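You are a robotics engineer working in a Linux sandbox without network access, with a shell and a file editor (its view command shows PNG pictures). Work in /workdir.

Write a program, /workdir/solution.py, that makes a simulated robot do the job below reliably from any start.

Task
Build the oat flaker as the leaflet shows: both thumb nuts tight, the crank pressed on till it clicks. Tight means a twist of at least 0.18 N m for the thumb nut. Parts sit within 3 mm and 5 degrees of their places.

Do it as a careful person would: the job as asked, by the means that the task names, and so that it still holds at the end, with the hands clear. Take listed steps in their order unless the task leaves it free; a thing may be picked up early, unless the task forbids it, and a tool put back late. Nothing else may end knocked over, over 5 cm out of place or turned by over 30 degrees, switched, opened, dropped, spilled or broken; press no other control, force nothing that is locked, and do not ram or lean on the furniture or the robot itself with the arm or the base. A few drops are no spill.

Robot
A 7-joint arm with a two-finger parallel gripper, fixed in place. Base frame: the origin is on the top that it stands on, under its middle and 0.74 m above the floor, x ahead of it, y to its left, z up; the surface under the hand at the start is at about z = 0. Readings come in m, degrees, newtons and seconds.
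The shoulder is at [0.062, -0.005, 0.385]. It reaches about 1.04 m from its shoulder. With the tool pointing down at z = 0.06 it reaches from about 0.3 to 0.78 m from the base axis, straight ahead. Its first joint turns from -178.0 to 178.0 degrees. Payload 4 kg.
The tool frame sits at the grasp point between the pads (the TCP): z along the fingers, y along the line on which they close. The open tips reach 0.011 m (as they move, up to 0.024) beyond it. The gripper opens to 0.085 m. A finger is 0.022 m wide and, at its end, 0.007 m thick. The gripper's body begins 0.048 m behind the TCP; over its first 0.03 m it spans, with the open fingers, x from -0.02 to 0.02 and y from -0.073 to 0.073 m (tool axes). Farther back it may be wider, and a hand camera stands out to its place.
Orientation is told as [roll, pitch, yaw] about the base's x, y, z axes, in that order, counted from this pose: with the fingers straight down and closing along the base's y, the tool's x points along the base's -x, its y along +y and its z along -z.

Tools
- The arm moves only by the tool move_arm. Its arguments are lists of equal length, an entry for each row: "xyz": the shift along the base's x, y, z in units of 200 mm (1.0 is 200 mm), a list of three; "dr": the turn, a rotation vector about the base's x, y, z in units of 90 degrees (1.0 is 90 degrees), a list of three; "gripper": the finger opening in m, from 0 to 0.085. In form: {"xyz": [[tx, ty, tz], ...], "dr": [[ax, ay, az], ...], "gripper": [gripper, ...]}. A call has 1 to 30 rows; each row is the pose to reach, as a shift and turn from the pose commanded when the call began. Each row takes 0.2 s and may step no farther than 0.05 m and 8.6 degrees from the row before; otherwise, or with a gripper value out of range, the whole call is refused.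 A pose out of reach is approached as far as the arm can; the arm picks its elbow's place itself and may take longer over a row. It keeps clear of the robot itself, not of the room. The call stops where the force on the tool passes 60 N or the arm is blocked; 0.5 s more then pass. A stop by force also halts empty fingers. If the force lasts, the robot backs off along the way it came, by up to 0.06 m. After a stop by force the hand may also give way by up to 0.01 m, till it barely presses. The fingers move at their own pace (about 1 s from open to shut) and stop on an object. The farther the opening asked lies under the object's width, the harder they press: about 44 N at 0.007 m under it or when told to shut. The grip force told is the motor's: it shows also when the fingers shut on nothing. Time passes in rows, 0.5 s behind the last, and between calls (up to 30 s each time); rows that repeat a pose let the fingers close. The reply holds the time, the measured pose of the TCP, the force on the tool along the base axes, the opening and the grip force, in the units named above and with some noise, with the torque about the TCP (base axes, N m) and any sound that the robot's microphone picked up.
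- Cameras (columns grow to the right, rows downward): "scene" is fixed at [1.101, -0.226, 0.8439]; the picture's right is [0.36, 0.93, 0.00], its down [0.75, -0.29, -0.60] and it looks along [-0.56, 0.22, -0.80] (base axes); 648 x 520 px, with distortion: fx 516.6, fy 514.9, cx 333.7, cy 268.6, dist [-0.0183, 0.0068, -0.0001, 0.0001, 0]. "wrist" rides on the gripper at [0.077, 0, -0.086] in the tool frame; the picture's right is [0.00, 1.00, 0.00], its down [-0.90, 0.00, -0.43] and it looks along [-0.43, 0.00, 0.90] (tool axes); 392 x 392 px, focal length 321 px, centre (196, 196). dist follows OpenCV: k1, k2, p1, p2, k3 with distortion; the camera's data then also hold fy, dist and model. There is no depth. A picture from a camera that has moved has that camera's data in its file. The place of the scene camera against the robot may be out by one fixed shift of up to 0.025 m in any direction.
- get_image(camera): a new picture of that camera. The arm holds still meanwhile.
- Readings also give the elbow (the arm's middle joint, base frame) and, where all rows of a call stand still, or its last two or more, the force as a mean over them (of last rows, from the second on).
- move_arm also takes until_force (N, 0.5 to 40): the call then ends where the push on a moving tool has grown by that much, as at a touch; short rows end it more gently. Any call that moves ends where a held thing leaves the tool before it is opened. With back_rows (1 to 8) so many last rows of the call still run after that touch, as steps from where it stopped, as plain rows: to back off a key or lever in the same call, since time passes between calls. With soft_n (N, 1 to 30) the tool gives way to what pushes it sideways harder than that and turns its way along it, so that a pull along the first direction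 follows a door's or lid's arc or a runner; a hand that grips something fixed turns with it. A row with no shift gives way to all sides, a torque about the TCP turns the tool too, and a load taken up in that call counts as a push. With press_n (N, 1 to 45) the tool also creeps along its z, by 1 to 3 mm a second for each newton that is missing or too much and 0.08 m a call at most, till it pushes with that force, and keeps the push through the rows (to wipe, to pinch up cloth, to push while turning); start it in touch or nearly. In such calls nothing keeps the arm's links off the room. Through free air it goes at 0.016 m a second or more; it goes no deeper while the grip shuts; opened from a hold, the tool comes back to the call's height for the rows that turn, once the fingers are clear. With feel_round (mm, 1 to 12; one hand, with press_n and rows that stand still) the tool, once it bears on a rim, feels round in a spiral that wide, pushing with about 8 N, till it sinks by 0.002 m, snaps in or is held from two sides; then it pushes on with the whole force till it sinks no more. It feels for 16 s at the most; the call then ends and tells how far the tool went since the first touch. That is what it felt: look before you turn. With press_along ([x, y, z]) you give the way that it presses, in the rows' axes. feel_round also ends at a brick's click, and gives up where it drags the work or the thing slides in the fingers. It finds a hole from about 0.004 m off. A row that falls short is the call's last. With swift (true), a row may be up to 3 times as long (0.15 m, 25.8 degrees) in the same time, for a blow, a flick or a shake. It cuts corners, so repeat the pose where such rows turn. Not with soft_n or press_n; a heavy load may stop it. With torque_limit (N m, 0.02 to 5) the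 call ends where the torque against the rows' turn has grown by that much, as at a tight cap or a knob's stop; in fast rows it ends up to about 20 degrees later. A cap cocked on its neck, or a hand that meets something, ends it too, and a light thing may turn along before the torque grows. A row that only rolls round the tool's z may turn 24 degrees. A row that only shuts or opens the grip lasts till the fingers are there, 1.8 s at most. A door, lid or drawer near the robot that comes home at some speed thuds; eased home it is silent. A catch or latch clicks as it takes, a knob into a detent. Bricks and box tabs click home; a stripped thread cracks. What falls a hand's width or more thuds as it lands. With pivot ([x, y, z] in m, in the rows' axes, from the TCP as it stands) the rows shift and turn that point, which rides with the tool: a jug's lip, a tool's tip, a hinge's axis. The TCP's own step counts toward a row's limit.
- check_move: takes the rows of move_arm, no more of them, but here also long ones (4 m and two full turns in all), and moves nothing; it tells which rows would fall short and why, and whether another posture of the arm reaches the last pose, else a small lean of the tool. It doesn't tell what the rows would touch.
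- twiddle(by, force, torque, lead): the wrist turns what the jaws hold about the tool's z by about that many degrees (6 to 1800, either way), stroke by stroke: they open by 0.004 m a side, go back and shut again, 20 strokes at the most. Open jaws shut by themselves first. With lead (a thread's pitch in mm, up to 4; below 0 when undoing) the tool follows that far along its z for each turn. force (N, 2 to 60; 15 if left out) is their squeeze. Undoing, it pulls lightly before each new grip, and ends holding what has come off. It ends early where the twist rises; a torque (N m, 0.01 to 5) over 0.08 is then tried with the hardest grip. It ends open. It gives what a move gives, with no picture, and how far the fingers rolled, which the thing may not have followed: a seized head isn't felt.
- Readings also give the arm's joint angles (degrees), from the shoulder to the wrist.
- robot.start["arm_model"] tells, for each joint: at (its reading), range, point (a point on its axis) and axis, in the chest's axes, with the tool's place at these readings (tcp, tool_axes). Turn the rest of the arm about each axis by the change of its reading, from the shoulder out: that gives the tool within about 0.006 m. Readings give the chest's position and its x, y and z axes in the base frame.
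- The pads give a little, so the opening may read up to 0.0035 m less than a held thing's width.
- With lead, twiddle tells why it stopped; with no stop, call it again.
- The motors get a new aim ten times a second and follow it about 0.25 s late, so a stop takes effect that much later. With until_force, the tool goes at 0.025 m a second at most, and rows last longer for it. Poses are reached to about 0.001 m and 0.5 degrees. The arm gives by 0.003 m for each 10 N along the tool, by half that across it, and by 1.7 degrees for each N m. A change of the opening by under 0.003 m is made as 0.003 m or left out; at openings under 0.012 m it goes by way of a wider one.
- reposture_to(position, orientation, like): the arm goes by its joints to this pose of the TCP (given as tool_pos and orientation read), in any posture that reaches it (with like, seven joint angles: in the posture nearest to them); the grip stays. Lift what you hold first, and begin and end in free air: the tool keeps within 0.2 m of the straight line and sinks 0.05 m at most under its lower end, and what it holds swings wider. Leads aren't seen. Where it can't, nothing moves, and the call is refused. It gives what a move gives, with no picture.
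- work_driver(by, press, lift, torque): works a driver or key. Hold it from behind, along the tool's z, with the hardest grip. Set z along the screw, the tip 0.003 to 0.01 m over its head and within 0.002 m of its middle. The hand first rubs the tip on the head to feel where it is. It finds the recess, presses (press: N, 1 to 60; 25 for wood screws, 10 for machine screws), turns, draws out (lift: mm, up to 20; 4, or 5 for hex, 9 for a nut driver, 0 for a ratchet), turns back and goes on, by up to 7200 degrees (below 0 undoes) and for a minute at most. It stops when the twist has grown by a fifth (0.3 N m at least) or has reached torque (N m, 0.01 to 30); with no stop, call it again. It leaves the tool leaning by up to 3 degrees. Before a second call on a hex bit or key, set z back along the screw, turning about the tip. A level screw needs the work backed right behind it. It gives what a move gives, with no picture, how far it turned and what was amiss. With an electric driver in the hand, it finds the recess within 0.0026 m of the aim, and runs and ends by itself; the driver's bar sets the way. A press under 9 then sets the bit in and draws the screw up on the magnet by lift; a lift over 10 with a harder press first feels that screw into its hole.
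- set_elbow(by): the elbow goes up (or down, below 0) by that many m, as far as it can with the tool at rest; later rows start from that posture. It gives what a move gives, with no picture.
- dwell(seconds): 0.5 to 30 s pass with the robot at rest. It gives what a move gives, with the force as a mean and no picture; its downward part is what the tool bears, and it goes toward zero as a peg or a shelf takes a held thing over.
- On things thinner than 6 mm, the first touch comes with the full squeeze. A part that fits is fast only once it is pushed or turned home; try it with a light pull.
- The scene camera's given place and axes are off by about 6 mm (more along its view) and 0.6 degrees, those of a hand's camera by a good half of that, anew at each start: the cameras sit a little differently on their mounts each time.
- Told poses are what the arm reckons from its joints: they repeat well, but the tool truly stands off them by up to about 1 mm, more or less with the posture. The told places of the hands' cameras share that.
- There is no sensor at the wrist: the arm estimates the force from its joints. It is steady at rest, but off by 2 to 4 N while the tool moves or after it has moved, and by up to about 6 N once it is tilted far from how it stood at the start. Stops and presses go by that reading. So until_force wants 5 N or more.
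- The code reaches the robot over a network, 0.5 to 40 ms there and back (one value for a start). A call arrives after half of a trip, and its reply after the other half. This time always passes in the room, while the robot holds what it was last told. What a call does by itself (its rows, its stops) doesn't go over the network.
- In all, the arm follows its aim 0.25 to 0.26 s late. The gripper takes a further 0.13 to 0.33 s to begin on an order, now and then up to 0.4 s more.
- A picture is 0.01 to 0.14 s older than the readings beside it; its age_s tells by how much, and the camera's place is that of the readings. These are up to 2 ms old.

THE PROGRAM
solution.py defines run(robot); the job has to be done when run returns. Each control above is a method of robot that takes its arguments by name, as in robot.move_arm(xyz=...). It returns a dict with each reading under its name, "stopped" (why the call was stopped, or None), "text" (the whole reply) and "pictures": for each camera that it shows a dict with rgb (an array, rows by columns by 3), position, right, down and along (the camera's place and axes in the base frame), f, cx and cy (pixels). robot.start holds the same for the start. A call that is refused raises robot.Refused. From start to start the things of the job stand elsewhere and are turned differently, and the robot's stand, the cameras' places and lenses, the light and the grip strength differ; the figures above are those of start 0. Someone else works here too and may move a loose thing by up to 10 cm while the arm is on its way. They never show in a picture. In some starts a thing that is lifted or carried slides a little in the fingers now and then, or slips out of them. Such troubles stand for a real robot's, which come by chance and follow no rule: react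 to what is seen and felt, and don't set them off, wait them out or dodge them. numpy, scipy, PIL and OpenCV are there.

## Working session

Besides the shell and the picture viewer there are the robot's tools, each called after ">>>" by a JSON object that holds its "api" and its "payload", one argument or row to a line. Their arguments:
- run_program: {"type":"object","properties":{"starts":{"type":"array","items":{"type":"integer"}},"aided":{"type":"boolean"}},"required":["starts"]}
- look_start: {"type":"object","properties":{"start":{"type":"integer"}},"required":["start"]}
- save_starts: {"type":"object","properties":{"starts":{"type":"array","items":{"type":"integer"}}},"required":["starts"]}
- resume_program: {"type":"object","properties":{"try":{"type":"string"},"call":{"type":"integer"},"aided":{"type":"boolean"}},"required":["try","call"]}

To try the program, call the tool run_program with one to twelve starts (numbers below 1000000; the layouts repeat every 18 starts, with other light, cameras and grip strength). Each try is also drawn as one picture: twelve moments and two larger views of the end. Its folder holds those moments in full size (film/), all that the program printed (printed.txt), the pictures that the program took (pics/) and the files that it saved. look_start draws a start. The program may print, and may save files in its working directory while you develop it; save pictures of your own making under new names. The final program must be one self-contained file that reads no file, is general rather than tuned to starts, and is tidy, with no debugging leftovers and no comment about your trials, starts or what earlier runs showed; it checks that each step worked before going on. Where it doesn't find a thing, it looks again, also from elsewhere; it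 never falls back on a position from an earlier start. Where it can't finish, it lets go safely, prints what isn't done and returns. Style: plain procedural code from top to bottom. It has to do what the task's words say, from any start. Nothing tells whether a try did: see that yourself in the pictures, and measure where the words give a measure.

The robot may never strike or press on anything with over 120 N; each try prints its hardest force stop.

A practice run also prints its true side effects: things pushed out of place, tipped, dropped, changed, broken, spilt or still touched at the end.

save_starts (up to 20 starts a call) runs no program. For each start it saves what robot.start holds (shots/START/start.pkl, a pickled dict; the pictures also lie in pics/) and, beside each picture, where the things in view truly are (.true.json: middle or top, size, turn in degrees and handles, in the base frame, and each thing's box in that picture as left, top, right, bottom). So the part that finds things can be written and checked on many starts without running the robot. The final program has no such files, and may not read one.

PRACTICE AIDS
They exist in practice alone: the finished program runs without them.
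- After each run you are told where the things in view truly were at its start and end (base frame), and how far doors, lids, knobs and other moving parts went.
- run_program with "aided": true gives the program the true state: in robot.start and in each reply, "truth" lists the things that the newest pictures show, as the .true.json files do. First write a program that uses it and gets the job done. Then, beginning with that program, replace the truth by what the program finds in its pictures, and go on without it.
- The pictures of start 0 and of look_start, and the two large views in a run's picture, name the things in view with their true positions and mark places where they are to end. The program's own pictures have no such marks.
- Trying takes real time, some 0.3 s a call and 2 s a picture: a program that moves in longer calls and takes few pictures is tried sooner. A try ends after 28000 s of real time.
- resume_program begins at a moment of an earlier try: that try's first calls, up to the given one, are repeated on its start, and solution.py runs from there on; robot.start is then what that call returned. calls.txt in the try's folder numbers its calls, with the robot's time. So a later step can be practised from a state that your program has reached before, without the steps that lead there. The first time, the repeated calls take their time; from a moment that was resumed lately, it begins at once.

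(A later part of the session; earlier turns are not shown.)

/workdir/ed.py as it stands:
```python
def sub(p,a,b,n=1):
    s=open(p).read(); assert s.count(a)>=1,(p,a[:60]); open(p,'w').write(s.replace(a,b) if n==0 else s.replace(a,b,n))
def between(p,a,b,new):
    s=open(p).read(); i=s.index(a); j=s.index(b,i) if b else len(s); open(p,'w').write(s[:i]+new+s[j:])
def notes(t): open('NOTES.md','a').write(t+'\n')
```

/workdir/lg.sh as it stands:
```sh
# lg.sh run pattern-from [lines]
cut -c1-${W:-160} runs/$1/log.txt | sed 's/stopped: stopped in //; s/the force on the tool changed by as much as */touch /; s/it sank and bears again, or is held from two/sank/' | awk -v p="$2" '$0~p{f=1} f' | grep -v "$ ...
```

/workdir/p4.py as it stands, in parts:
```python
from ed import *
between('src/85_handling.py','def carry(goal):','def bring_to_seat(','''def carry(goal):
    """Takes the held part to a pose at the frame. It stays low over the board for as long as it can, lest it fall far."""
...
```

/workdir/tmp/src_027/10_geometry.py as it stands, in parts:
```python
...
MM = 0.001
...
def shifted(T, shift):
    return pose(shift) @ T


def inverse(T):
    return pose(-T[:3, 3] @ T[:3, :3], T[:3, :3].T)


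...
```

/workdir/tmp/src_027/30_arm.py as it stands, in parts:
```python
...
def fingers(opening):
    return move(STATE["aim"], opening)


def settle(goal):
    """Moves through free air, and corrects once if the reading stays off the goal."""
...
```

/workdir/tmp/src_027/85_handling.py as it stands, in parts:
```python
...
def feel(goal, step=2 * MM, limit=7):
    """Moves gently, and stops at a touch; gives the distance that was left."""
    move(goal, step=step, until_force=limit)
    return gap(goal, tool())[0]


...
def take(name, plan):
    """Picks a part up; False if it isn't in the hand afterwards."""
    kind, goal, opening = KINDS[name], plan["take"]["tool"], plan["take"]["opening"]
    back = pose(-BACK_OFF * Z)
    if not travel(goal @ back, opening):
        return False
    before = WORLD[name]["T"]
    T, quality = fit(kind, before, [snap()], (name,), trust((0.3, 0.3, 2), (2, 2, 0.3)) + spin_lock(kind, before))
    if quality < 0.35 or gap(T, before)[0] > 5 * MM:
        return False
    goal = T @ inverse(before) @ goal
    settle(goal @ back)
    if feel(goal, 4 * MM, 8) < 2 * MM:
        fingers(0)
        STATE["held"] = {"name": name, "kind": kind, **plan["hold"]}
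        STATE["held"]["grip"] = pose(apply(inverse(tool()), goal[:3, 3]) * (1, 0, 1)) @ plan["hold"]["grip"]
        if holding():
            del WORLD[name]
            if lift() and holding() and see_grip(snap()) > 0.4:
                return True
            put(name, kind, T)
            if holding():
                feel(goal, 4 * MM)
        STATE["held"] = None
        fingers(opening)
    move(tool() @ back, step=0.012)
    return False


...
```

View /workdir/tmp/v.png

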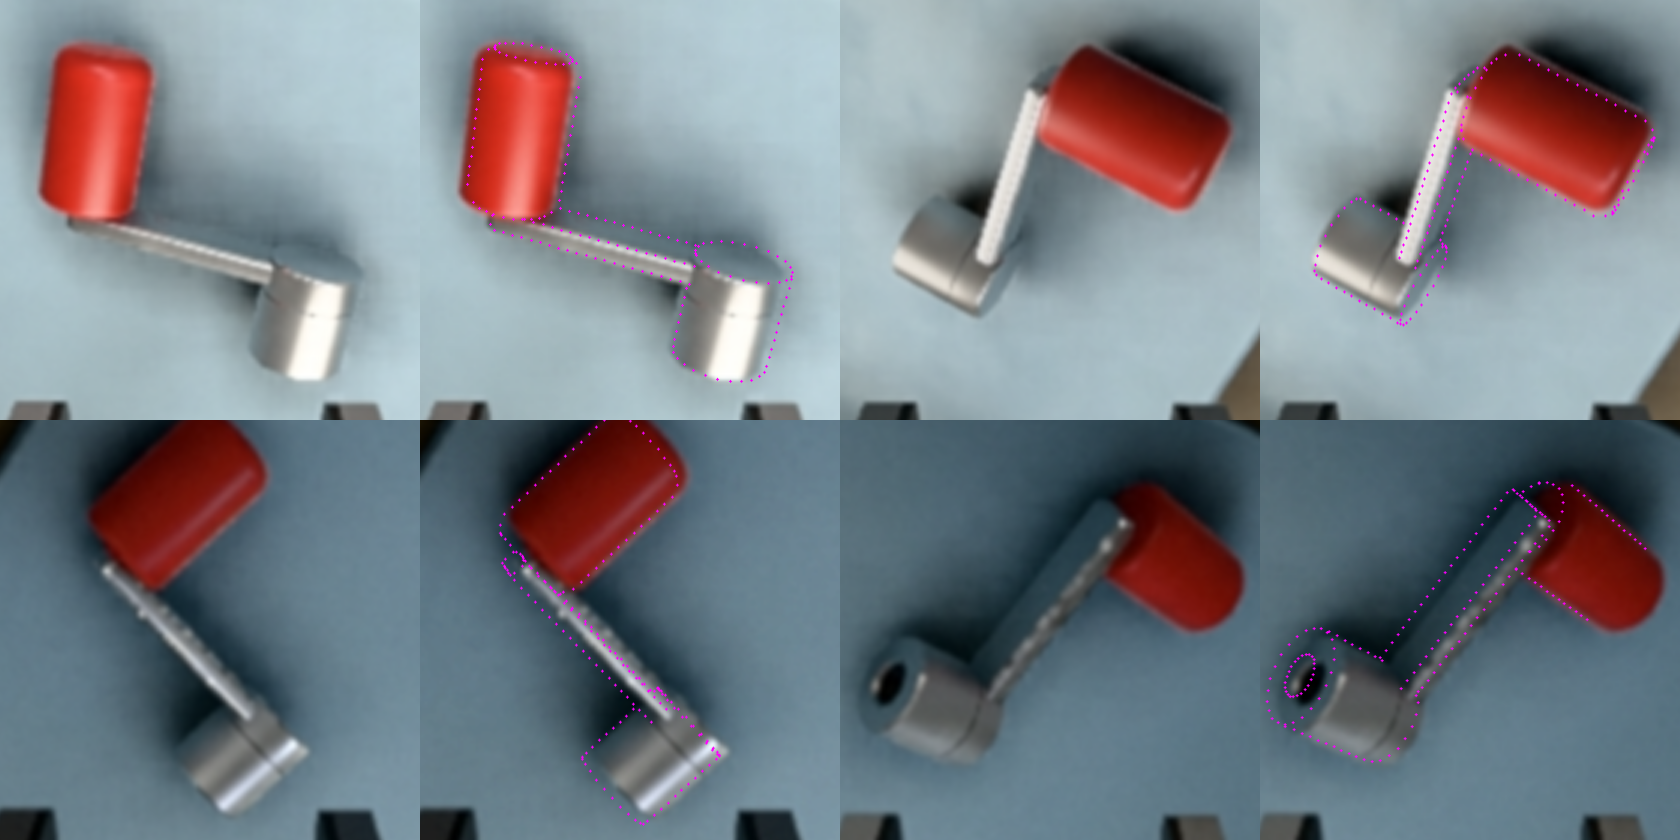

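```bash
cd /workdir && sed -n 1,150p src/70_grips.py && sed -n 293,320p src/70_grips.py && cat src/87_fastening.py
```

```text
# ---------------------------------------------------------------- grips

def cloud(xs, ys, zs):
    """Points a millimetre apart that fill a line or a rectangle."""
    spans = [np.arange(span[0], span[-1] + 0.01) for span in map(np.atleast_1d, (xs, ys, zs))]
    return np.stack(np.meshgrid(*spans), -1).reshape(-1, 3) * MM


def grips_on(kind, closing, approach, across, contact, spots, depths, pitches, offsets=(0,), cost=0.0):
    """Tool poses, in a part's frame, whose pads cover enough of the contact points (lengths in mm).

    The pads close along one axis; their tips go so deep past a spot, from a direction pitched about that axis.
    Where they touch a round part along a line, they must also cover some way to both sides of it."""
    found, shape, tip = [], MODELS[kind], tip_reach(across * MM)
    line_contact = (np.ptp(contact, axis=0) > 0).sum() == 1
    aside = 2 * MM * line_contact * unit(np.cross(closing, contact[-1] - contact[0]))
    for side, spot, pitch, depth, offset in itertools.product((1, -1), spots, pitches, depths, offsets):
        z = spin(closing, pitch) @ approach
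        R = np.c_[np.cross(side * closing, z), side * closing, z]
        G = pose(np.array(spot) * MM + z * (depth * MM - tip) + R[:, 0] * offset * MM, R)
        on_pad = apply(inverse(G), contact + np.array([ORIGIN, aside, -aside])[:, None])
        inside = (np.abs(on_pad[..., 0]) < 10.51 * MM) & (on_pad[..., 2] < tip) & (on_pad[..., 2] > tip - 28 * MM)
        on_pad = on_pad[0, inside.all(0)]
        size = len(on_pad) if line_contact else 0.8 * np.sqrt(len(on_pad))
        if size < 5:
            continue
        centre = on_pad.mean(0)
        if distance(hand_shape((across + 3) * MM)["whole"], apply(inverse(G), shape["skin"])).min() > 0.9 * MM:
            lever = apply(G, centre) - shape["middle"]
            found.append({"G": G, "width": across * MM, "centre": centre, "off middle": np.hypot(*lever[:2]),
                          "cost": cost + 10 / min(size, 14) + 25 * np.linalg.norm(lever) + 30 * abs(centre[0])})
    return found


def grips_of(kind):
    """All ways to hold a kind of part."""
    if "grips" in MODELS[kind]:
        return MODELS[kind]["grips"]
    around, upper = range(0, 360, 15), range(-60, 61, 15)
    if kind in ("bearing", "keeper"):
        high = 21 if kind == "bearing" else 12
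        spots = [(0, y, high / 2) for y in (0, 18, 37)]
        top = cloud((-7, 7), (-47, 47), high / 2)
        top = top[(np.abs(np.abs(top[:, 1]) - 15.5 * MM) > 4.5 * MM) | (kind == "keeper")]
        found = (grips_on(kind, X, -Z, 16, cloud(0, (-47, 47), (0.5, high)), spots, (high / 2 - 3, 0.5, -2), around)
                 + grips_on(kind, Z, X, high, top, spots, (5, 1, -2), around))
    elif kind == "scoop":
        found = grips_on(kind, X, -Z, 58, cloud(0, (-38, 38), (2, 35)), [(0, y, 28) for y in (0, 25, -25)],
                         (12, 4), range(-60, 61, 15))
        for y in (-41.6, 41.6):
            found += grips_on(kind, Y, -Z, 2.4, cloud((-24, 24), y, (16, 35.5)), [(0, y, 30)], (0.5, 8, -2),
                              range(-45, 46, 15), (0, 10, -10))
        for roll in (0, 15, -15, 30, -30):
            found += grips_on(kind, spin(Y, roll) @ X, spin(Y, roll) @ -Z, 15.8, cloud(0, (-59, -53), 20),
                              [(0, -58, 20)], (8,), upper, cost=1)
    elif kind == "bridge":
        found = grips_on(kind, Y, -Z, 48, cloud((-55, 55), 0, (0.5, 7.5)), [(x, 0, 4) for x in (0, 20, 40)],
                         (5, 2, 0), range(-45, 46, 15))
    elif kind == "nut":
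        rim = cloud(0, 0, (4.4, 13.5))
        found = grips_on(kind, X, -Z, 25.4, rim, [(0, 0, 9)], (5, 2.5), range(0, 181, 15), (0, 5, -5))
        for low, pitches in ((1.6, (30, 45, 60)), (12.2, (120, 135, 150))):
            found += grips_on(kind, X, -Z, 25.4, rim, [(0, y, low) for y in (0, 2, -2)], (0,), pitches, (11, -11))
    elif kind == "hopper":
        found = grips_on(kind, X, -Z, 58, cloud(0, 0, (43, 65)), [(0, 0, 54)], (8, 2), range(0, 181, 15))
    elif kind == "lid":
        found = (grips_on(kind, X, -Z, 21.6, cloud(0, 0, (19.5, 30.5)), [(0, 0, 25)], (7, 3), range(0, 61, 15), (0, 4, -4))
                 + grips_on(kind, X, -Z, 58.6, cloud(0, 0, (6, 11)), [(0, 0, 8.5)], (4,), range(0, 181, 15), cost=1))
    elif kind == "crank":
        found = []
        for roll in (0, 15, -15, 165, 180, 195):
            found += grips_on(kind, spin(X, roll) @ Z, spin(X, roll) @ Y, 20, cloud((1, 21), 0, 0), [(4, 0, 0), (1, 0, 0)],
                              (6, 3.5), (-30, -15, -7, 0, 7, 15, 30), (0, 2, -2))
    else:
        face = cloud(0, (-14, 14), (-14, 14))
        found = (grips_on(kind, X, -Z, 64, face[np.linalg.norm(face, axis=1) < 14 * MM], [(0, 0, 10)], (4.5,), (0,),
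                          (0, 3.5, -3.5), cost=0.5)
                 + grips_on(kind, Y, -Z, 30, cloud((-31, 31), 0, 0), [(0, 0, 0)], (7,), range(-45, 46, 15)))
    MODELS[kind]["grips"] = {key: np.array([grip[key] for grip in found]) for key in found[0]}
    return MODELS[kind]["grips"]


def symmetries(kind):
    """The turns that leave a part looking as before."""
    if kind in ROUND:
        return [turn(Z, a) for a in range(0, 360, 15)]
    if "roller" in kind:
        return [turn(X, a) @ turn(Z, b) for a in range(0, 360, 5) for b in (0, 180)[:1 + (kind == "idle roller")]]
    same = [turn(Z, a) for a in (0, 180)[:1 + (kind in ("bearing", "keeper", "bridge"))]]
    if kind in ("keeper", "bridge"):
        same += [pose(2 * MODELS[kind]["middle"]) @ turn(Y, 180) @ T for T in same]
    return same


def hand_clearance(tools, opening, skip=(), extra=(), limit=0.01):
    """The least distance between the hand, at any of the tool poses, and the known and extra things."""
    hand = hand_shape(opening)
    tools = np.reshape(tools, (-1, 4, 4))
    least = clearance(hand["fine"] @ tools[:, :3, :3].transpose(0, 2, 1) + tools[:, None, :3, 3], skip, limit)
    things = [(thing["kind"], thing["T"]) for name, thing in WORLD.items() if name not in skip] + list(extra)
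    for (kind, T), tool_pose in itertools.product(things, tools):
        shape, relative = MODELS[kind], inverse(tool_pose) @ T
        if least > 0 and "skin" in shape and distance(hand["whole"], apply(relative, [shape["middle"]]))[0] < shape["radius"]:
            least = min(least, distance(hand["whole"], apply(relative, shape["skin"])).min())
    return least


# ---------------------------------------------------------------- planning how to get a part to its seat

BACK_OFF = 0.05


def stop_at(kind, T, cost=0.0, seat=None):
    """A pose where a part is taken or left, with the tool's pose and a first cost for each grip there."""
    grips = grips_of(kind)
    tools = (T @ np.array(symmetries(kind)))[:, None] @ grips["G"]
    costs = np.full(tools.shape[:2], cost, float)
    tilt = np.degrees(np.arccos(np.clip(-tools[..., 2, 2], -1, 1)))
    lowest = (tools[..., 2, 3] + tip_reach(grips["width"]) * tools[..., 2, 2] - 0.011 * np.abs(tools[..., 2, 0])
              - (grips["width"] / 2 + 0.007) * np.abs(tools[..., 2, 1]))
    floor = BOARD_TOP if apply(T, MODELS[kind]["corners"])[:, 2].min() > BOARD_TOP - MM else 0
    costs += (tilt / 40) ** 2 + 1.5 * tools[..., 2, 0].clip(-1, 0) ** 2
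    for failed in STATE["failed"]:
        costs += 2.5 * ((np.abs(tools - failed)[..., :3, :] < (0.2, 0.2, 0.2, 0.012)).all((-1, -2)))
    costs[(tilt > 92) | (lowest < floor + MM)] = np.inf
    if seat and kind in ("bearing", "keeper", "bridge"):
        costs += (grips["off middle"] / 0.015) ** 2
    if seat and kind == "nut":
        costs[:, (grips["G"][:, 2, 2] > -0.999) | (np.abs(grips["centre"][:, 0]) > MM)] = np.inf
    open_ = np.isfinite(costs)
    if open_.any():
        q, ok = postures(tools[open_])
        costs[open_] += np.where(ok, 0.12 * (q[:, 4] ** 2 + q[:, 6] ** 2) + 3 * (np.abs(q[:, 3] - 1.45) - 0.75).clip(0) ** 2
                                 + 2 * q[:, 2] ** 2, np.inf)
    return {"T": T, "tools": tools, "costs": costs, "openings": {}, "seat": seat}


def way_in(T, seat):
    """The tool poses that lead to a tool pose: along the fingers, or along a seat's path."""
    if seat is None:
        return [shifted(T, -BACK_OFF * T[:3, 2]), T]
    return [shifted(T, shift) for shift in seat["path"]] + [T]


def try_out(name, kind, stop, variant, grip):
    """What the tightness of the room costs for one grip at one stop, and how wide to open there."""
    T, across, seat = stop["tools"][variant, grip], grips_of(kind)["width"][grip], stop["seat"]
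    if clearance(apply(T, hand_shape(across + 6 * MM)["fine"]), (name,), 2 * MM) < MM:

def seats_for(kind):
    """The free seats of a kind of part: where it is let go, and the shifts that lead there.

    A keeper is taken on down by the spare height, until it sits or the finger tips touch the rollers."""
    frame, seats = WORLD["frame"]["T"], []
    for home in free_homes(kind):
        above = 129 - home[2, 3] / MM
        if kind == "scoop":
            ways = [(pose(), [(0, -out, high), (0, -out, 20), (0, -out, 1.5), (0, 0, 1.5)], cost)
                    for out, high, cost in ((93, 70, 0), (60, 125, 3), (40, 125, 3.5), (20, 125, 4))]
        elif kind == "crank":
            ways = [(pose(out * MM * X) @ turn(X, a), [(34 - out, 0, 0), (22 - out, 0, 0)], out + 2 + abs(a) / 60)
                    for a in range(-90, 91, 15) for out in (-2, 0.5, 3, 6)]
        elif kind == "nut":
            ways = [(pose(8 * MM * Z), [(0, 0, 30), (0, 0, 9)], 0)]
        elif kind in ("hopper", "lid"):
            ways = [(pose(), [(0, 0, 40), (0, 0, 12)], 0)]
        elif "roller" in kind:
            ways = [(pose(high * MM * Z), [(0, 0, 70), (0, 0, 22)], 0.15 * high) for high in (0, 2.5)]
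        else:
            ways = [(pose(high * MM * Z), [(0, 0, above + 20 - high), (0, 0, above - high)], 0.15 * high)
                    for high in ((0, 3, 5.5) if kind == "keeper" else (0,))]
        for change, path, cost in ways:
            seats.append({"home": home, "T": frame @ home @ change, "cost": cost, "shifts": np.array(path) * MM,
                          "path": np.array(path) * MM @ frame[:3, :3].T, "spare": change[2, 3] * (kind == "keeper")})
    return seats


# ---------------------------------------------------------------- the thumb nuts and the crank

PITCH = 1.25  # mm
THREAD_START = 8.3 * MM  # above a nut's seat


def twist(by, torque):
    """Turns the nut between the fingers; gives how far they rolled with it, and whether the twist rose to the torque."""
    reply = STATE["robot"].twiddle(by=by, force=15, torque=torque, lead=PITCH if by > 0 else -PITCH)
    note(reply)
    STATE["opening"] = max(width(), 0.038)
    if width() < 0.035:
        fingers(0.038)
    why = str(reply.get("stopped"))
    return reply.get("fingers rolled", 0) * ("nothing" not in why), "rose to the torque" in why


def round_nut(home, height, R):
    """The tool pose, turned much like R, whose pads cover a nut that stands so high above its seat."""
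    frame = WORLD["frame"]["T"]
    return pose(apply(frame, home[:3, 3] + (height + 3 * MM + tip_reach(0.0254)) * Z), aligning(R[:, 2], -frame[:3, 2]) @ R)


def screw_down(name, home, height=THREAD_START):
    """Runs the nut that is between the fingers, so high on its stud, down and tightens it; False if it didn't get tight.

    The strokes may drag the frame along, so the hand is centred on the stud anew between them.
    The last stroke asks for more twist than is needed, and the fingers may slip before they give that much."""
    STATE["held"] = None

    def strokes(by, torque):
        nonlocal height
        rolled, rose = twist(by, torque)
        height = max(0, height - rolled / 360 * PITCH * MM)
        put(name, "nut", WORLD["frame"]["T"] @ shifted(home, height * Z))
        see_frame([snap()])
        settle(round_nut(home, height, tool()[:3, :3]))
        return rolled, rose

    for by in (120, 360, 600, 600, 600, 540, 360):
        rolled, rose = strokes(by, 0.24)
        if rose or rolled < by / 2:
            break
    down = rose and height < 1.7 * MM
    tight = (rose or rolled > 0) and any(strokes(40, torque)[1] or down for torque in (0.34, 0.26, 0.21, 0.19))
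    move(tool() @ pose(-BACK_OFF * Z), step=0.012)
    return tight


def screw_again(name, home):
    """Goes back to a nut that is on its stud but not tight in its seat, eases it and screws it down anew."""
    height = np.clip(apply(inverse(WORLD["frame"]["T"]), WORLD[name]["T"][:3, 3])[2] - home[2, 3], 0, THREAD_START)
    tools = np.array([round_nut(home, height, spin(Z, yaw) @ TOOL_DOWN) for yaw in range(0, 360, 30)])
    q, ok = postures(tools)
    goal = tools[np.argmin(np.abs(q[:, 6]) + 10 * ~ok)]
    if not travel(goal @ pose(-BACK_OFF * Z), 0.042) or feel(goal, 4 * MM, 8) > 2 * MM:
        return False
    twist(-200, 0.6)
    return screw_down(name, home, height + 200 / 360 * PITCH * MM)


def press_on():
    """Pushes the held crank along the shaft until it clicks; False if it isn't even on the shaft.

    After the click the roller is eased back to the middle of its end play."""
    along = -WORLD["frame"]["T"][:3, 0]
    for push in (7, 11):
        feel(shifted(tool(), 9 * MM * along), 1.5 * MM, push)
        if STATE["clicked"]:
            move(shifted(tool(), -2 * MM * along))
            return True
    here = shifted(tool(), -MM * along)
    move(here)
    borne = feel(shifted(here, -6 * MM * Z), 1.5 * MM, 6) > 2 * MM
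    move(here)
    return borne and holding()


def push_home(home):
    """Pushes with the finger tips on the hub of the crank that hangs on the shaft; False if it didn't go home."""
    frame = WORLD["frame"]["T"]
    put("crank", "crank", frame @ home)
    STATE["clicked"] = False
    for yaw, lean in itertools.product((180, 0), (0, 15, 30)):
        R = spin(Y, lean) @ spin(Z, yaw) @ TOOL_DOWN
        goal = frame @ pose(home[:3, 3] + (0.033, 0, -0.007) - tip_reach(0) * R[:, 2], R)
        ready = shifted(goal, 0.028 * frame[:3, 0])
        if postures([goal, ready])[1].all() and travel(shifted(ready, 0.04 * Z), 0):
            feel(ready, 4 * MM)
            left = feel(shifted(goal, -8 * MM * frame[:3, 0]), 2 * MM, 8)
            if not STATE["clicked"]:
                left = feel(shifted(goal, -8 * MM * frame[:3, 0]), MM, 8)
            move(ready, step=0.012)
            move(shifted(ready, 0.05 * Z))
            return STATE["clicked"] or 2 * MM < left < 9 * MM
    return False


def threaded_on(name):
    """The seat of a nut that is on its stud, or of the crank when it is on the shaft; else None."""
    at = apply(inverse(WORLD["frame"]["T"]), WORLD[name]["T"][:3, 3])
    axis = {"nut": Z, "crank": X}.get(KINDS[name])
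    for home in free_homes(KINDS[name]) if axis is not None else ():
        off = at - home[:3, 3]
        if np.linalg.norm(np.cross(off, axis)) < 4 * MM and -7 * MM < off @ axis < 13 * MM:
            return home
    return None
```

```bash
cd /workdir && cat > p55.py <<'E'
from ed import *
sub('src/85_handling.py','''    goal = T @ inverse(before) @ goal
    settle(goal @ back)
    if feel(goal, 4 * MM, 8) < 2 * MM:
        fingers(0)
''','''    goal = T @ inverse(before) @ goal
    way_down = shifted(goal, -2.5 * MM * T[:3, 0] * (kind == "crank"))  # past the crank's arm
    settle(way_down @ back)
    if feel(way_down, 4 * MM, 8) < 2 * MM:
        if kind == "crank":
            feel(shifted(goal, -MM * T[:3, 0]), MM, 6)
        fingers(0)
''')
notes("find_missing (two passes, 12 places); crank approach 2.5mm aside (finger corner landed on its arm). Regression t42: all 36 surveys OK")
E
python p55.py; for r in runs/027_*; do grep -B5 -A3 -E "take (keeper|bearing|nut|lid|bridge) ?[12]? False" $r/log.txt | grep -v "recognise\|way round" | cut -c1-150 | sed "s|^|${r:14} |"; done | head -80
```

```text
54 621s #365   locate bridge True  ERR[-0.3 0.8 1.1] tilt 9/10
54 621s #365   plan bridge cost 4.8 x1 w48 G[0.0 0.0 25.5] dir[0.0 0.0 -10.0] tilts 9,0 open 62 0s
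54 630s #371    feel left 0.5 F [0.0 0.7 2.8]
54 631s #373    move_arm stopped: stopped in row 6: the held thing left the tool; the commanded  F [-0.1, -0.9, 0.0] w 0.0365 {}
54 636s #375   take bridge False w 0.0624 F 0.0
54 640s #379   locate bridge True turn[-0.3 0.9 3.0] shift[0.2 -2.6 1.0] ERR[-0.0 0.4 1.9] tilt 10/11
54 640s #379   plan bridge cost 5.5 x1 w48 G[0.0 0.0 25.5] dir[0.0 0.0 -10.0] tilts 10,0 open 62 1s
54 655s #385    feel left 0.6 F [0.2 0.4 1.9]
54 660s #388   take bridge False w 0.0627 F 0.0
54 669s #396   locate bridge True turn[7.6 -7.1 0.5] shift[16.2 14.9 -5.5] ERR[-1.4 0.8 0.5] tilt 0/0
54 --
54 716s #421   locate bridge True  ERR[-0.9 -0.5 3.4] tilt 0/10
54 716s #421   plan bridge cost 6.5 x1 w48 G[5.6 0.0 24.8] dir[-2.6 0.0 -9.7] tilts 15,15 open 62 2s
54 731s #426    feel left 0.8 F [-0.7 1.8 0.5]
54 736s #429   take bridge False w 0.0616 F 0.1
54 747s #437   locate bridge True turn[-0.2 -0.0 176.0] shift[14.2 12.9 -6.9] ERR[-0.7 -0.6 0.5] tilt 0/0
56 459s #249   locate keeper 1 True turn[0.0 -0.0 0.0] shift[0.2 0.2 0.0] ERR[0.7 1.6 0.7] tilt 1/0
56 459s #249   plan keeper 1 cost 6.8 x1 w16 G[0.0 -0.0 -20.7] dir[0.0 0.0 10.0] tilts 1,0 open 30 6s
56 480s #256    feel left 0.6 F [1.0 -0.8 2.1]
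56 480s #257    move_arm stopped: stopped in row 1: the held thing left the tool; the commanded  F [0.5, 0.7, 1.3] w 0.0 {}
56 485s #259   take keeper 1 False w 0.03 F 0.1
56 490s #263   locate keeper 1 True turn[-0.8 -1.0 0.8] shift[-4.1 3.4 -0.6] ERR[0.4 1.1 0.1] tilt 0/0
56 490s #263   plan keeper 1 cost 7.4 x1 w16 G[0.0 -0.0 -20.7] dir[0.0 0.0 10.0] tilts 0,0 open 30 5s
56 --
56 546s #294 INSTALL keeper 2
56 553s #299   locate keeper 2 True turn[-0.0 -0.0 -0.1] shift[0.2 0.8 0.0] ERR[0.6 1.3 0.7] tilt 1/0
56 553s #299   plan keeper 2 cost 7.0 x1 w16 G[0.0 -0.0 -20.7] dir[0.0 0.0 10.0] tilts 1,0 open 30 3s
56 567s #305    feel left 0.9 F [0.6 0.4 1.5]
56 571s #308   take keeper 2 False w 0.03 F 0.0
56 576s #312   locate keeper 2 True turn[-1.0 0.6 -179.4] shift[-0.8 0.4 -0.6] ERR[0.7 0.7 0.1] tilt 0/0
56 576s #312   plan keeper 2 cost 7.0 x1 w16 G[0.0 -0.0 -20.7] dir[0.0 0.0 10.0] tilts 0,0 open 30 3s
57 618s #335 INSTALLED keeper 1
57 618s #335 INSTALL keeper 2
57 624s #339   locate keeper 2 True turn[-0.3 0.5 -0.2] shift[0.2 -0.1 -1.0] ERR[-2.2 -1.0 0.1] tilt 0/0
57 624s #339   plan keeper 2 cost 8.2 x1 w16 G[0.0 18.0 32.7] dir[0.0 0.0 -10.0] tilts 0,0 open 30 3s
57 632s #342   take keeper 2 False w 0.0299 F 0.0
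57 --
57 685s #381   locate bridge True turn[-0.0 -0.0 -0.1] shift[0.7 0.0 -0.1] ERR[-1.6 -0.7 0.5] tilt 0/0
57 685s #381   plan bridge cost 4.2 x1 w48 G[0.0 0.0 25.5] dir[0.0 0.0 -10.0] tilts 0,0 open 62 1s
57 696s #387    feel left 0.3 F [1.2 1.1 0.9]
57 696s #388    move_arm stopped: stopped in row 1: the held thing left the tool; the commanded  F [0.8, 0.8, 0.4] w 0.0223 {}
57 700s #390   take bridge False w 0.0621 F 0.0
57 708s #398   locate bridge True turn[0.4 0.0 -179.6] shift[17.8 1.9 -0.4] ERR[-1.8 0.2 0.0] tilt 0/0
57 --
57 1071s #501   locate nut 2 True turn[60.1 1.8 -0.7] shift[-0.2 -0.1 0.1] ERR[-1.7 -0.2 -0.2] tilt 90/90
57 1071s #501   plan nut 2 cost 11.0 x2 w25 G[0.0 -15.5 23.3] dir[0.0 8.7 -5.0] tilts 30,60 open 39 0s
57 1071s #502    move_arm stopped: stopped in row 3: the arm was blocked; the commanded pose is n F [-0.6, 3.7, -1.8] w 0.0389 {'the wrist leant on somet
57 1087s #502    travel failed
57 1087s #502   take nut 2 False w 0.0389 F 0.1
57 1087s #503    reposture_to stopped: None F [-0.3, 3.6, 0.6] w 0.0389 {'the wrist leant on something, up to 11 N': '', 'hardest press of base, trunk or
57 1090s #504    move_arm stopped: None F [0.4, 1.4, -1.2] w 0.0389 {'hardest press of base, trunk or arm so far': '61 N', 'stops so far': 2}
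57 1091s #506    move_arm stopped: None F [0.1, 2.2, 0.1] w 0.0389 {'hardest press of base, trunk or arm so far': '61 N', 'stops so far': 2}
57 --
57 1140s #524   plan nut 2 cost 11.9 x2 w25 G[0.0 -10.9 27.9] dir[0.0 5.0 -8.7] tilts 60,30 open 39 1s
57 1140s #525    reposture_to stopped: None F [0.4, 0.4, -0.9] w 0.0389 {'hardest press of base, trunk or arm so far': '61 N', 'stops so far': 2}
57 1161s #526    reposture_to stopped: None F [1.9, 9.7, 6.2] w 0.0389 {'hardest press of base, trunk or arm so far': '61 N', 'stops so far': 2}
57 1164s #527    move_arm stopped: stopped in row 4: the arm was blocked; the commanded pose is n F [1.4, 3.2, 0.7] w 0.0389 {'the wrist leant on somethi
57 1165s #527    travel failed
57 1165s #527   take nut 2 False w 0.0389 F 0.1
57 1165s #528    reposture_to stopped: None F [0.6, 0.6, -0.3] w 0.0389 {'hardest press of base, trunk or arm so far': '61 N', 'stops so far': 3}
57 1168s #530    move_arm stopped: None F [1.7, 1.1, -1.7] w 0.0389 {'hardest press of base, trunk or arm so far': '61 N', 'stops so far': 3}
57 1169s #531    reposture_to stopped: None F [1.0, 1.7, -0.8] w 0.0389 {'hardest press of base, trunk or arm so far': '61 N', 'stops so far': 3}
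57 --
57 1229s #548    move_arm stopped: None F [4.1, 17.1, 2.1] w 0.0389 {'hardest press of base, trunk or arm so far': '61 N', 'stops so far': 3}
57 1230s #549    move_arm stopped: None F [5.5, 20.5, 2.7] w 0.0389 {'hardest press of base, trunk or arm so far': '61 N', 'stops so far': 3}
57 1231s #550    move_arm stopped: stopped in row 3: the force on the tool changed by as much as  F [1.5, 5.9, -0.2] w 0.0389 {'hardest press of base, tr
57 1232s #550    feel left 51.0 F [1.5 5.9 -0.2]
57 1232s #551    move_arm stopped: None F [2.3, 6.0, -2.9] w 0.0389 {'hardest press of base, trunk or arm so far': '61 N', 'stops so far': 3}
57 1234s #551   take nut 2 False w 0.0389 F 0.2
57 1234s #552    move_arm stopped: None F [-0.6, 0.8, 0.0] w 0.0389 {'hardest press of base, trunk or arm so far': '61 N', 'stops so far': 3}
57 1236s #554    reposture_to stopped: None F [0.3, 1.2, -0.5] w 0.0389 {'hardest press of base, trunk or arm so far': '61 N', 'stops so far': 3}
57 --
57 1278s #566   plan nut 2 cost 14.6 x2 w25 G[0.0 -10.9 27.9] dir[0.0 5.0 -8.7] tilts 60,30 open 39 1s
57 1278s #567    reposture_to stopped: None F [1.0, 0.4, -0.2] w 0.0389 {'hardest press of base, trunk or arm so far': '61 N', 'stops so far': 3}
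57 1299s #568    reposture_to stopped: None F [1.1, 1.6, -1.1] w 0.0389 {'hardest press of base, trunk or arm so far': '61 N', 'stops so far': 3}
57 1303s #569    move_arm stopped: stopped in row 3: the arm was blocked (hand on something outsi F [1.3, 3.9, 0.0] w 0.0389 {'the wrist leant on somethi
57 1304s #569    travel failed
57 1304s #569   take nut 2 False w 0.0389 F 0.1
57 1304s #570    reposture_to stopped: None F [0.0, 0.4, 0.6] w 0.0389 {'hardest press of base, trunk or arm so far': '61 N', 'stops so far': 4}
57 1306s #572    move_arm stopped: None F [-0.2, 1.8, -0.2] w 0.0389 {'hardest press of base, trunk or arm so far': '61 N', 'stops so far': 4}
```

```bash
cd /workdir && grep -c "leant\|blocked" runs/02[567]_*/log.txt | grep -v ":0"; grep -n "leant\|blocked" runs/027_start57/log.txt | cut -c1-330; W=150 V="get_image\|let_go\|feel left [01]\|moved\|recognise\|hardest" bash lg.sh 027_start57 "INSTALL nut 2" 50; ls runs/027_start57/film; sed -n 500,503p runs/027_start57/calls.txt
```

```text
runs/027_start57/log.txt:6
307:1067s #501    reposture_to stopped: the arm was blocked (hand on something outside); the commanded F [-2.3, 2.3, -2.6] w 0.0389 {'the wrist leant on something, up to 64 N': '', 'hardest press of base, trunk or arm so far': '61 N', 'stops so far': 1}
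313:1071s #502    move_arm stopped: stopped in row 3: the arm was blocked; the commanded pose is n F [-0.6, 3.7, -1.8] w 0.0389 {'the wrist leant on something, up to 34 N': '', 'hardest press of base, trunk or arm so far': '61 N', 'stops so far': 2}
316:1087s #503    reposture_to stopped: None F [-0.3, 3.6, 0.6] w 0.0389 {'the wrist leant on something, up to 11 N': '', 'hardest press of base, trunk or arm so far': '61 N', 'stops so far': 2}
342:1164s #527    move_arm stopped: stopped in row 4: the arm was blocked; the commanded pose is n F [1.4, 3.2, 0.7] w 0.0389 {'the wrist leant on something, up to 169 N': '', 'hardest press of base, trunk or arm so far': '61 N', 'stops so far': 3}
392:1303s #569    move_arm stopped: stopped in row 3: the arm was blocked (hand on something outsi F [1.3, 3.9, 0.0] w 0.0389 {'the wrist leant on something, up to 61 N': '', 'hardest press of base, trunk or arm so far': '61 N', 'stops so far': 4}
409:1342s #585    reposture_to stopped: None F [3.3, 14.1, -1.8] w 0.0389 {'the wrist leant on something, up to 6 N': '', 'hardest press of base, trunk or arm so far': '61 N', 'stops so far': 4}
1025s #485 INSTALL nut 2
1033s #490    way round margin 0.14 views 2 turned 3 up [4.2 9.1 0.0]
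1049s #496    way round margin 0.16 views 4 turned 1 up [-5.7 -8.2 0.0]
1067s #501    reposture_to stopped: the arm was blocked (hand on something outside); the commanded F [-2.3, 2.3, -2.6] w 0.0389 {'the wrist leant on s
1071s #501    travel failed
1071s #501    way round margin 0.18 views 5 turned 0 up [-4.2 -9.1 0.0]
1071s #501   locate nut 2 True turn[60.1 1.8 -0.7] shift[-0.2 -0.1 0.1] ERR[-1.7 -0.2 -0.2] tilt 90/90
1071s #501   plan nut 2 cost 11.0 x2 w25 G[0.0 -15.5 23.3] dir[0.0 8.7 -5.0] tilts 30,60 open 39 0s
1071s #502    move_arm row 3: the arm was blocked; the commanded pose is n F [-0.6, 3.7, -1.8] w 0.0389 {'the wrist leant on somet
1087s #502    travel failed
1087s #502   take nut 2 False w 0.0389 F 0.1
1096s #508    way round margin 0.13 views 2 turned 2 up [-2.6 -9.7 0.0]
1112s #515    way round margin 0.09 views 4 turned 1 up [-4.2 -9.1 0.0]
1140s #524    way round margin 0.10 views 6 turned 179 up [4.2 9.1 0.0]
1140s #524   locate nut 2 True turn[179.9 1.4 -0.3] shift[0.2 -0.8 0.0] ERR[-1.5 -0.9 -0.1] tilt 90/90
1140s #524   plan nut 2 cost 11.9 x2 w25 G[0.0 -10.9 27.9] dir[0.0 5.0 -8.7] tilts 60,30 open 39 1s
1164s #527    move_arm row 4: the arm was blocked; the commanded pose is n F [1.4, 3.2, 0.7] w 0.0389 {'the wrist leant on somethi
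1165s #527    travel failed
1165s #527   take nut 2 False w 0.0389 F 0.1
1173s #533    way round margin 0.11 views 2 turned 0 up [4.2 9.1 0.0]
1188s #539    way round margin 0.15 views 4 turned 0 up [4.2 9.1 0.0]
1208s #544    way round margin 0.19 views 6 turned 0 up [-0.9 -10.0 0.0]
1208s #544   locate nut 2 True turn[-159.9 1.9 -0.1] shift[0.6 -0.1 -0.1] ERR[-0.9 -0.9 -0.3] tilt 90/90
1208s #544   plan nut 2 cost 13.5 x2 w25 G[0.0 -15.5 23.3] dir[0.0 8.7 -5.0] tilts 30,60 open 39 1s
1232s #550    feel left 51.0 F [1.5 5.9 -0.2]
1234s #551   take nut 2 False w 0.0389 F 0.2
1240s #555    way round margin 0.24 views 2 turned 5 up [9.7 2.6 0.0]
1257s #561    way round margin 0.19 views 4 turned 5 up [10.0 0.9 0.0]
1278s #566    way round margin 0.18 views 6 turned 1 up [9.7 2.6 0.0]
1278s #566   locate nut 2 True turn[110.1 -0.7 1.2] shift[-0.7 0.2 0.3] ERR[-1.6 -0.9 -0.0] tilt 90/90
1278s #566   plan nut 2 cost 14.6 x2 w25 G[0.0 -10.9 27.9] dir[0.0 5.0 -8.7] tilts 60,30 open 39 1s
1303s #569    move_arm row 3: the arm was blocked (hand on something outsi F [1.3, 3.9, 0.0] w 0.0389 {'the wrist leant on somethi
1304s #569    travel failed
1304s #569   take nut 2 False w 0.0389 F 0.1
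1311s #575    way round margin 0.06 views 2 turned 0 up [-8.2 5.7 -0.0]
1326s #581    way round margin 0.13 views 4 turned 5 up [-10.0 -0.9 -0.0]
1349s #588    way round margin 0.19 views 6 turned 0 up [8.2 -5.7 0.0]
1349s #588   locate nut 2 True turn[-50.2 0.0 -1.2] shift[0.1 -0.3 -0.2] ERR[-1.5 -1.0 -0.3] tilt 90/90
1349s #588   plan nut 2 cost 14.8 x3 w25 G[0.0 -19.3 9.0] dir[0.0 10.0 -0.0] tilts 0,0 open 39 1s
1380s #597    grip q=0.84 turn[-0.0 0.0 0.0] shift[-0.7 -0.0 0.0] ERR[1.0 -1.3 0.6] tilt 90/90
1380s #597   take nut 2 True w 0.026 F 32.3
1390s #602    grip q=0.82 turn[-0.0 0.0 -0.0] shift[-0.2 -0.0 0.0] ERR[-2.6 -0.2 -0.1] tilt 90/90
1397s #607   set_down True
1401s #611    way round margin 0.32 views 2 turned 5 up [-0.9 -10.0 -0.0]
1401s #611   locate nut 2 True turn[5.2 0.0 0.7] shift[-1.4 -1.6 -0.7] ERR[-2.3 0.5 -0.2] tilt 90/90
1401s #611   plan nut 2 cost 10.8 x2 w25 G[0.0 -15.5 23.3] dir[0.0 8.7 -5.0] tilts 30,60 open 39 0s
1416s #619    grip q=0.80 turn[-0.0 0.0 -0.0] shift[1.1 0.0 0.0] ERR[-2.5 -0.5 0.9] tilt 90/90
1416s #619   take nut 2 True w 0.0253 F 33.2
1426s #624    grip q=0.91 turn[0.0 0.0 0.0] shift[0.5 -0.0 -0.0] ERR[-0.5 1.4 -0.0] tilt 0/1
1432s #629   set_down True
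00_0s.png
01_50s.png
02_119s.png
03_192s.png
04_286s.png
05_399s.png
06_554s.png
07_766s.png
08_1071s.png
09_1341s.png
10_1625s.png
11_1890s.png
500 1067.0 s move_arm
501 1071.4 s reposture_to
502 1087.2 s move_arm
503 1090.3 s reposture_to
```

```bash
cd /workdir && cat src/30_arm.py
```

```text
# ---------------------------------------------------------------- the arm

STATE = {}
TOOL_DOWN = np.diag([-1.0, 1.0, -1.0])
JOINT_MARGIN = np.radians([8, 6, 8, 3, 8, 6, 14])


def forward(q):
    """Tool poses, joint points and joint axes for rows of joint angles."""
    arm = STATE["arm"]
    R, t = np.tile(np.eye(3), (len(q), 1, 1)), np.zeros((len(q), 3))
    points, axes = [], []
    for j in range(7):
        points.append(R @ arm["point"][j] + t)
        axes.append(R @ arm["axis"][j])
        R = R @ Rotation.from_rotvec((q[:, j] - arm["at"][j])[:, None] * arm["axis"][j]).as_matrix()
        t = points[-1] - R @ arm["point"][j]
    T = np.tile(np.eye(4), (len(q), 1, 1))
    T[:, :3, :3], T[:, :3, 3] = R @ arm["tool"][:3, :3], R @ arm["tool"][:3, 3] + t
    return T, np.stack(points, 1), np.stack(axes, 1)


def rough_postures(tools):
    """Joint angles, with the elbow up, that come close to the tool poses."""
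    home, points, _ = (a[0] for a in forward(np.zeros((1, 7))))
    upper, fore = points[3, 2] - points[1, 2], points[5, 2] - points[3, 2]
    wrist = tools[:, :3, 3] - (home[2, 3] - points[5, 2]) * tools[:, :3, 2] - points[1] * (1, 0, 1)
    out = np.hypot(wrist[:, 0], wrist[:, 1])
    bend = np.arccos(np.clip(((wrist ** 2).sum(1) - upper ** 2 - fore ** 2) / (2 * upper * fore), -0.99, 0.995))
    q = np.zeros((len(tools), 7))
    q[:, 0], q[:, 3] = np.arctan2(wrist[:, 1], wrist[:, 0]), bend
    q[:, 1] = np.arctan2(out, wrist[:, 2]) - np.arctan2(fore * np.sin(bend), upper + fore * np.cos(bend))
    forearm = Rotation.from_euler("ZY", np.c_[q[:, 0], q[:, 1] + bend]).as_matrix()
    M = forearm.transpose(0, 2, 1) @ tools[:, :3, :3] @ home[:3, :3].T
    ahead, aside = M[:, 0, 2], M[:, 1, 2]
    side = np.where(ahead < -0.25 * np.abs(aside), -1, 1)
    q[:, 4] = -np.where(np.abs(aside) < 0.2, np.arctan(ahead * aside / (ahead ** 2 + 0.05)),
                        np.arctan2(side * aside, side * ahead))
    q[:, 5] = np.arctan2(ahead * np.cos(q[:, 4]) - aside * np.sin(q[:, 4]), M[:, 2, 2])
    rest = Rotation.from_euler("ZY", np.c_[-q[:, 4], q[:, 5]]).as_matrix().transpose(0, 2, 1) @ M
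    q[:, 6] = -np.arctan2(rest[:, 1, 0], rest[:, 0, 0])
    return q


def within_range(q):
    """Which postures keep well off the joints' limits, with the elbow up and bent."""
    low, high = STATE["arm"]["range"].T
    return ((q > low + JOINT_MARGIN) & (q < high - JOINT_MARGIN)).all(1) & (np.abs(q[:, 2]) < 0.7) & (q[:, 3] > 0.28)


def postures(tools, like=None):
    """Joint angles for tool poses, near to given ones if any, and whether each lies well within the arm's range."""
    tools = np.reshape(tools, (-1, 4, 4))
    q = rough_postures(tools) if like is None else np.tile(like, (len(tools), 1))
    for _ in range(5 if like is None else 8):
        T, points, axes = forward(q)
        error = np.c_[tools[:, :3, 3] - T[:, :3, 3],
                      0.3 * Rotation.from_matrix(tools[:, :3, :3] @ T[:, :3, :3].transpose(0, 2, 1)).as_rotvec()]
        J = np.concatenate([np.cross(axes, T[:, None, :3, 3] - points), 0.3 * axes], 2)
        step = (J @ np.linalg.solve(J.transpose(0, 2, 1) @ J + 1e-5 * np.eye(6), error[..., None]))[..., 0]
        q += step / np.maximum(1, np.abs(step).max(1, keepdims=True) / 0.3)
    return q, (np.linalg.norm(error, axis=1) < 1.5 * MM) & within_range(q)


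def connect(robot):
    start, arm = robot.start, robot.start["arm_model"]
    chest = pose(start["chest position"], np.array(start["chest axes"]).T)
    STATE.clear()
    STATE["arm"] = {"at": np.radians(arm["at"]), "range": np.radians(arm["range"]),
                    "point": apply(chest, arm["point"]), "axis": unit(np.array(arm["axis"]) @ chest[:3, :3].T),
                    "tool": chest @ pose(arm["tcp"], Rotation.from_matrix(np.array(arm["tool_axes"]).T).as_matrix())}
    STATE.update(robot=robot, opening=0.085, held=None, seated={}, lost={}, failed=[], clicked=False, stops=0)
    STATE["frame lifts"] = 0
    note(start)
    MODELS["frame"] = BARE_FRAME
    WORLD.clear()
    put("table", "table", pose())
    put("stand", "stand", pose())


def tool():
    reply = STATE["reply"]
    return pose(reply["tool_pos"], Rotation.from_euler("xyz", reply["orientation"], degrees=True).as_matrix() @ TOOL_DOWN)


def joints():
    return np.radians(STATE["reply"]["joint angles"])


def width():
    return STATE["reply"]["width"]


def force():
    return np.array(STATE["reply"].get("mean force", STATE["reply"]["contact_force"]))


def note(reply, told=None):
    """Keeps a reply, and the pose from which the next rows count; False if the call was stopped."""
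    STATE["reply"] = reply
    STATE["clicked"] |= any(word in str(reply.get("heard")) for word in ("snap", "click"))
    followed = told is not None and not reply.get("stopped")
    if followed:
        off, turned = gap(told, tool())
        followed = off < 1.2 * MM + 0.3 * MM * max(0, np.linalg.norm(force()) - 3) and turned < 1
    STATE["aim"] = told if followed else tool()
    return not reply.get("stopped")


def move(goal, opening=None, step=0.03, rest=0, **options):
    """Moves the tool along a straight line; False if the move was stopped or fell short."""
    if opening is not None:
        STATE["opening"] = float(np.clip(opening, 0, 0.085))
    while True:
        start = STATE["aim"]
        way = difference(goal, start)
        count = max(1, int(np.ceil(max(np.linalg.norm(way[3:]) / step, np.degrees(np.linalg.norm(way[:3])) / 7))))
        shares = np.arange(1, min(count, 30 - rest) + 1) / count
        rows = np.r_[shares, [shares[-1]] * rest][:, None] * way
        reply = STATE["robot"].move_arm(xyz=(rows[:, 3:] / 0.2).tolist(), dr=(np.degrees(rows[:, :3]) / 90).tolist(),
                                        gripper=[STATE["opening"]] * len(rows), **options)
        end = nudged(start, rows[-1])
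        if not note(reply, None if "press_n" in options else end) or gap(end, tool())[0] > 0.015:
            return False
        if shares[-1] == 1:
            return True


def fingers(opening):
    return move(STATE["aim"], opening)


def settle(goal):
    """Moves through free air, and corrects once if the reading stays off the goal."""
    if not move(goal):
        return False
    off, turned = gap(goal, tool())
    if off < 0.6 * MM and turned < 0.35:
        return True
    STATE["aim"] = tool()
    return move(goal)


def carried(tools, opening, detail="coarse"):
    """Points on the hand, and on what it holds, at each of the tool poses."""
    points = hand_shape(opening)[detail]
    if STATE["held"]:
        points = np.vstack([points, apply(STATE["held"]["grip"], MODELS[STATE["held"]["kind"]]["skin"])])
    tools = np.reshape(tools, (-1, 4, 4))
    return points @ tools[:, :3, :3].transpose(0, 2, 1) + tools[:, None, :3, 3]


def links_clear(q):
    """Whether the forearm and the wrist keep off the things on the table."""
    points = forward(np.atleast_2d(q))[1]
    bones = np.linspace(points[:, 3], points[:, 5], 7)
    return clearance(bones, ("stand",), 0.07) > 0.06 and clearance(points[:, 5], (), 0.07) > 0.06


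def line(a, b, step=0.012):
    way = difference(b, a)
    count = int(np.ceil(max(np.linalg.norm(way[3:]), 0.15 * np.linalg.norm(way[:3])) / step)) + 1
    return np.array([nudged(a, s * way) for s in np.linspace(0, 1, max(count, 2))])


def line_reachable(tools, q):
    """Whether the arm can follow the tool poses from a posture at the first of them."""
    q, ok = postures(tools, q)
    return ok.all() and links_clear(q)


def knots_between(q, q_goal, pieces):
    """Postures that lead from one to another in so many pieces, bent so that the tool keeps to its straight line."""
    knots = np.linspace(q, q_goal, pieces + 1)
    wanted = np.linspace(*forward(knots[[0, -1]])[0][:, :3, 3], pieces + 1)
    for _ in range(5 * (pieces > 1)):
        T, points, axes = forward(knots)
        J = np.cross(axes, T[:, None, :3, 3] - points)[:, [0, 1, 3]]
        step = J @ np.linalg.solve(J.transpose(0, 2, 1) @ J + 2e-3 * np.eye(3), (wanted - T[:, :3, 3])[..., None])
        knots[:, [0, 1, 3]] += step[..., 0]
    return knots


def leg(start, q, goal, q_goal, opening):
    """A free way between two poses and their postures, straight or by the joints, as steps. None if there is none."""
    margin = min(0.014, min(clearance(carried(T, opening), limit=0.016) for T in (start, goal)) - 1.5 * MM)
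    if np.abs(q_goal - q).max() < 0.7 and np.abs(q_goal - postures(goal, q)[0]).max() < 0.25:
        tools = line(start, goal)
        if line_reachable(tools, q) and clearance(carried(tools, opening), limit=0.015) > margin:
            return [{"goal": goal, "q": q_goal, "straight": True}]
    for pieces in (1, 2, 3, 5):
        knots = knots_between(q, q_goal, pieces)
        path = np.concatenate([np.linspace(a, b, int(np.abs(b - a).max() / 0.04) + 3) for a, b in zip(knots, knots[1:])])
        tools = forward(path)[0]
        swing = np.linalg.norm(tools[:, None, :3, 3] - np.linspace(start, goal, 40)[:, :3, 3], axis=2).min(1).max()
        if swing > (0.045 if STATE["held"] else 0.09) or np.abs(np.diff(knots, axis=0)).max() > 2.4:
            continue
        if (within_range(knots[1:-1]).all() and links_clear(path)
                and clearance(carried(tools, opening), limit=0.02) > max(margin, 0.012)):
            goals = [*forward(knots)[0][1:-1], goal]
            return [{"goal": T, "q": knot, "straight": False} for T, knot in zip(goals, knots[1:])]
        break
    return None


def route(goal, opening):
    """Steps that lead to the goal, over the things between if need be. None if there is no way."""
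    q_goal, ok = postures(goal)
    ends = (tool(), joints()), (goal, q_goal[0])
    detours = [(rise, back) for rise in (0, 0.03, 0.06, 0.1, 0.15, 0.2, 0.27) for back in (0, 0.06)]

    @functools.cache
    def beside(end, rise, back):
        """A pose off the start (0) or the goal (1), its posture, and the steps from or to that end."""
        T, q = ends[end]
        if not rise + back:
            return T, q, []
        off = shifted(T, rise * Z - back * T[:3, 2])
        for like in (q, None):
            (q_off,), (fits,) = postures(off, like)
            steps = fits and leg(*((off, q_off, T, q) if end else (T, q, off, q_off)), opening)
            if steps:
                return off, q_off, steps
        return None

    def cost(pair):
        summit = max(T[2, 3] + rise - back * T[2, 2] for (T, _), (rise, back) in zip(ends, pair))
        return summit + 0.3 * np.sum(pair) + 0.02 * np.count_nonzero(np.sum(pair, 1)) + 0.1 * np.sum(pair, 0)[1]

    pairs = sorted(itertools.product(detours, repeat=2), key=cost)
    for arch, (first, last) in itertools.product((0, 0.12, 0.25), pairs) if ok[0] else ():
        if not (beside(0, *first) and beside(1, *last)):
            continue
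        (here, q, steps), (there, q_there, closing) = beside(0, *first), beside(1, *last)
        if arch:
            halfway = knots_between(q, q_there, 2)[1]
            top = shifted(forward(halfway[None])[0][0], arch * Z)
            (q_top,), (fits,) = postures(top, halfway)
            upward = fits and leg(here, q, top, q_top, opening)
            if not upward:
                continue
            here, q, steps = top, q_top, steps + upward
        across = leg(here, q, there, q_there, opening)
        if across:
            return steps + across + closing
    return None


def swing_to(goal, q, halvings=3):
    """Goes to a pose by the joints; in shorter pieces of the same way if the arm won't take it in one."""
    robot = STATE["robot"]
    angles = Rotation.from_matrix(goal[:3, :3] @ TOOL_DOWN).as_euler("xyz", degrees=True)
    try:
        return note(robot.reposture_to(position=goal[:3, 3].tolist(), orientation=angles.tolist(), like=np.degrees(q).tolist()))
    except robot.Refused:
        if not halvings:
            return move(goal)
    halfway = (joints() + q) / 2
    return swing_to(forward(halfway[None])[0][0], halfway, halvings - 1) and swing_to(goal, q, halvings - 1)


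def travel(goal, opening=None):
    """Takes the hand through free air to a pose; False if there is no way or it was stopped."""
    if opening is not None and abs(opening - STATE["opening"]) > MM:
        if clearance(carried(tool(), opening)) < 4 * MM:
            move(tool() @ pose(-0.04 * Z))
        fingers(opening)
    for _ in range(3):
        steps = route(goal, width())
        if steps is None:
            return False
        for step in steps:
            went = move(step["goal"]) if step["straight"] else swing_to(step["goal"], step["q"])
            if STATE["reply"].get("stopped"):
                STATE["stops"] += 1
                return False
            if not went or step is not steps[-1] and np.abs(joints() - step["q"]).max() > 0.3:
                break
        if gap(goal, tool())[0] < 4 * MM and gap(goal, tool())[1] < 2:
            return True
    return False
```

```bash
cd /workdir && python - <<'E'
from ed import *
notes("027_57 was NOT clean: wrist leant on something (up to 169 N!) 4x while going for nut 2; leaflet moved 58mm -> investigate")
import cv2,numpy as np
ims=[cv2.imread(f'runs/027_start57/film/{n}.png') for n in ('00_0s','07_766s','08_1071s','09_1341s')]
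print(ims[0].shape)
cv2.imwrite('tmp/v.png',np.vstack([np.hstack(ims[:2]),np.hstack(ims[2:])]))
E
```

```text
(400, 640, 3)
```

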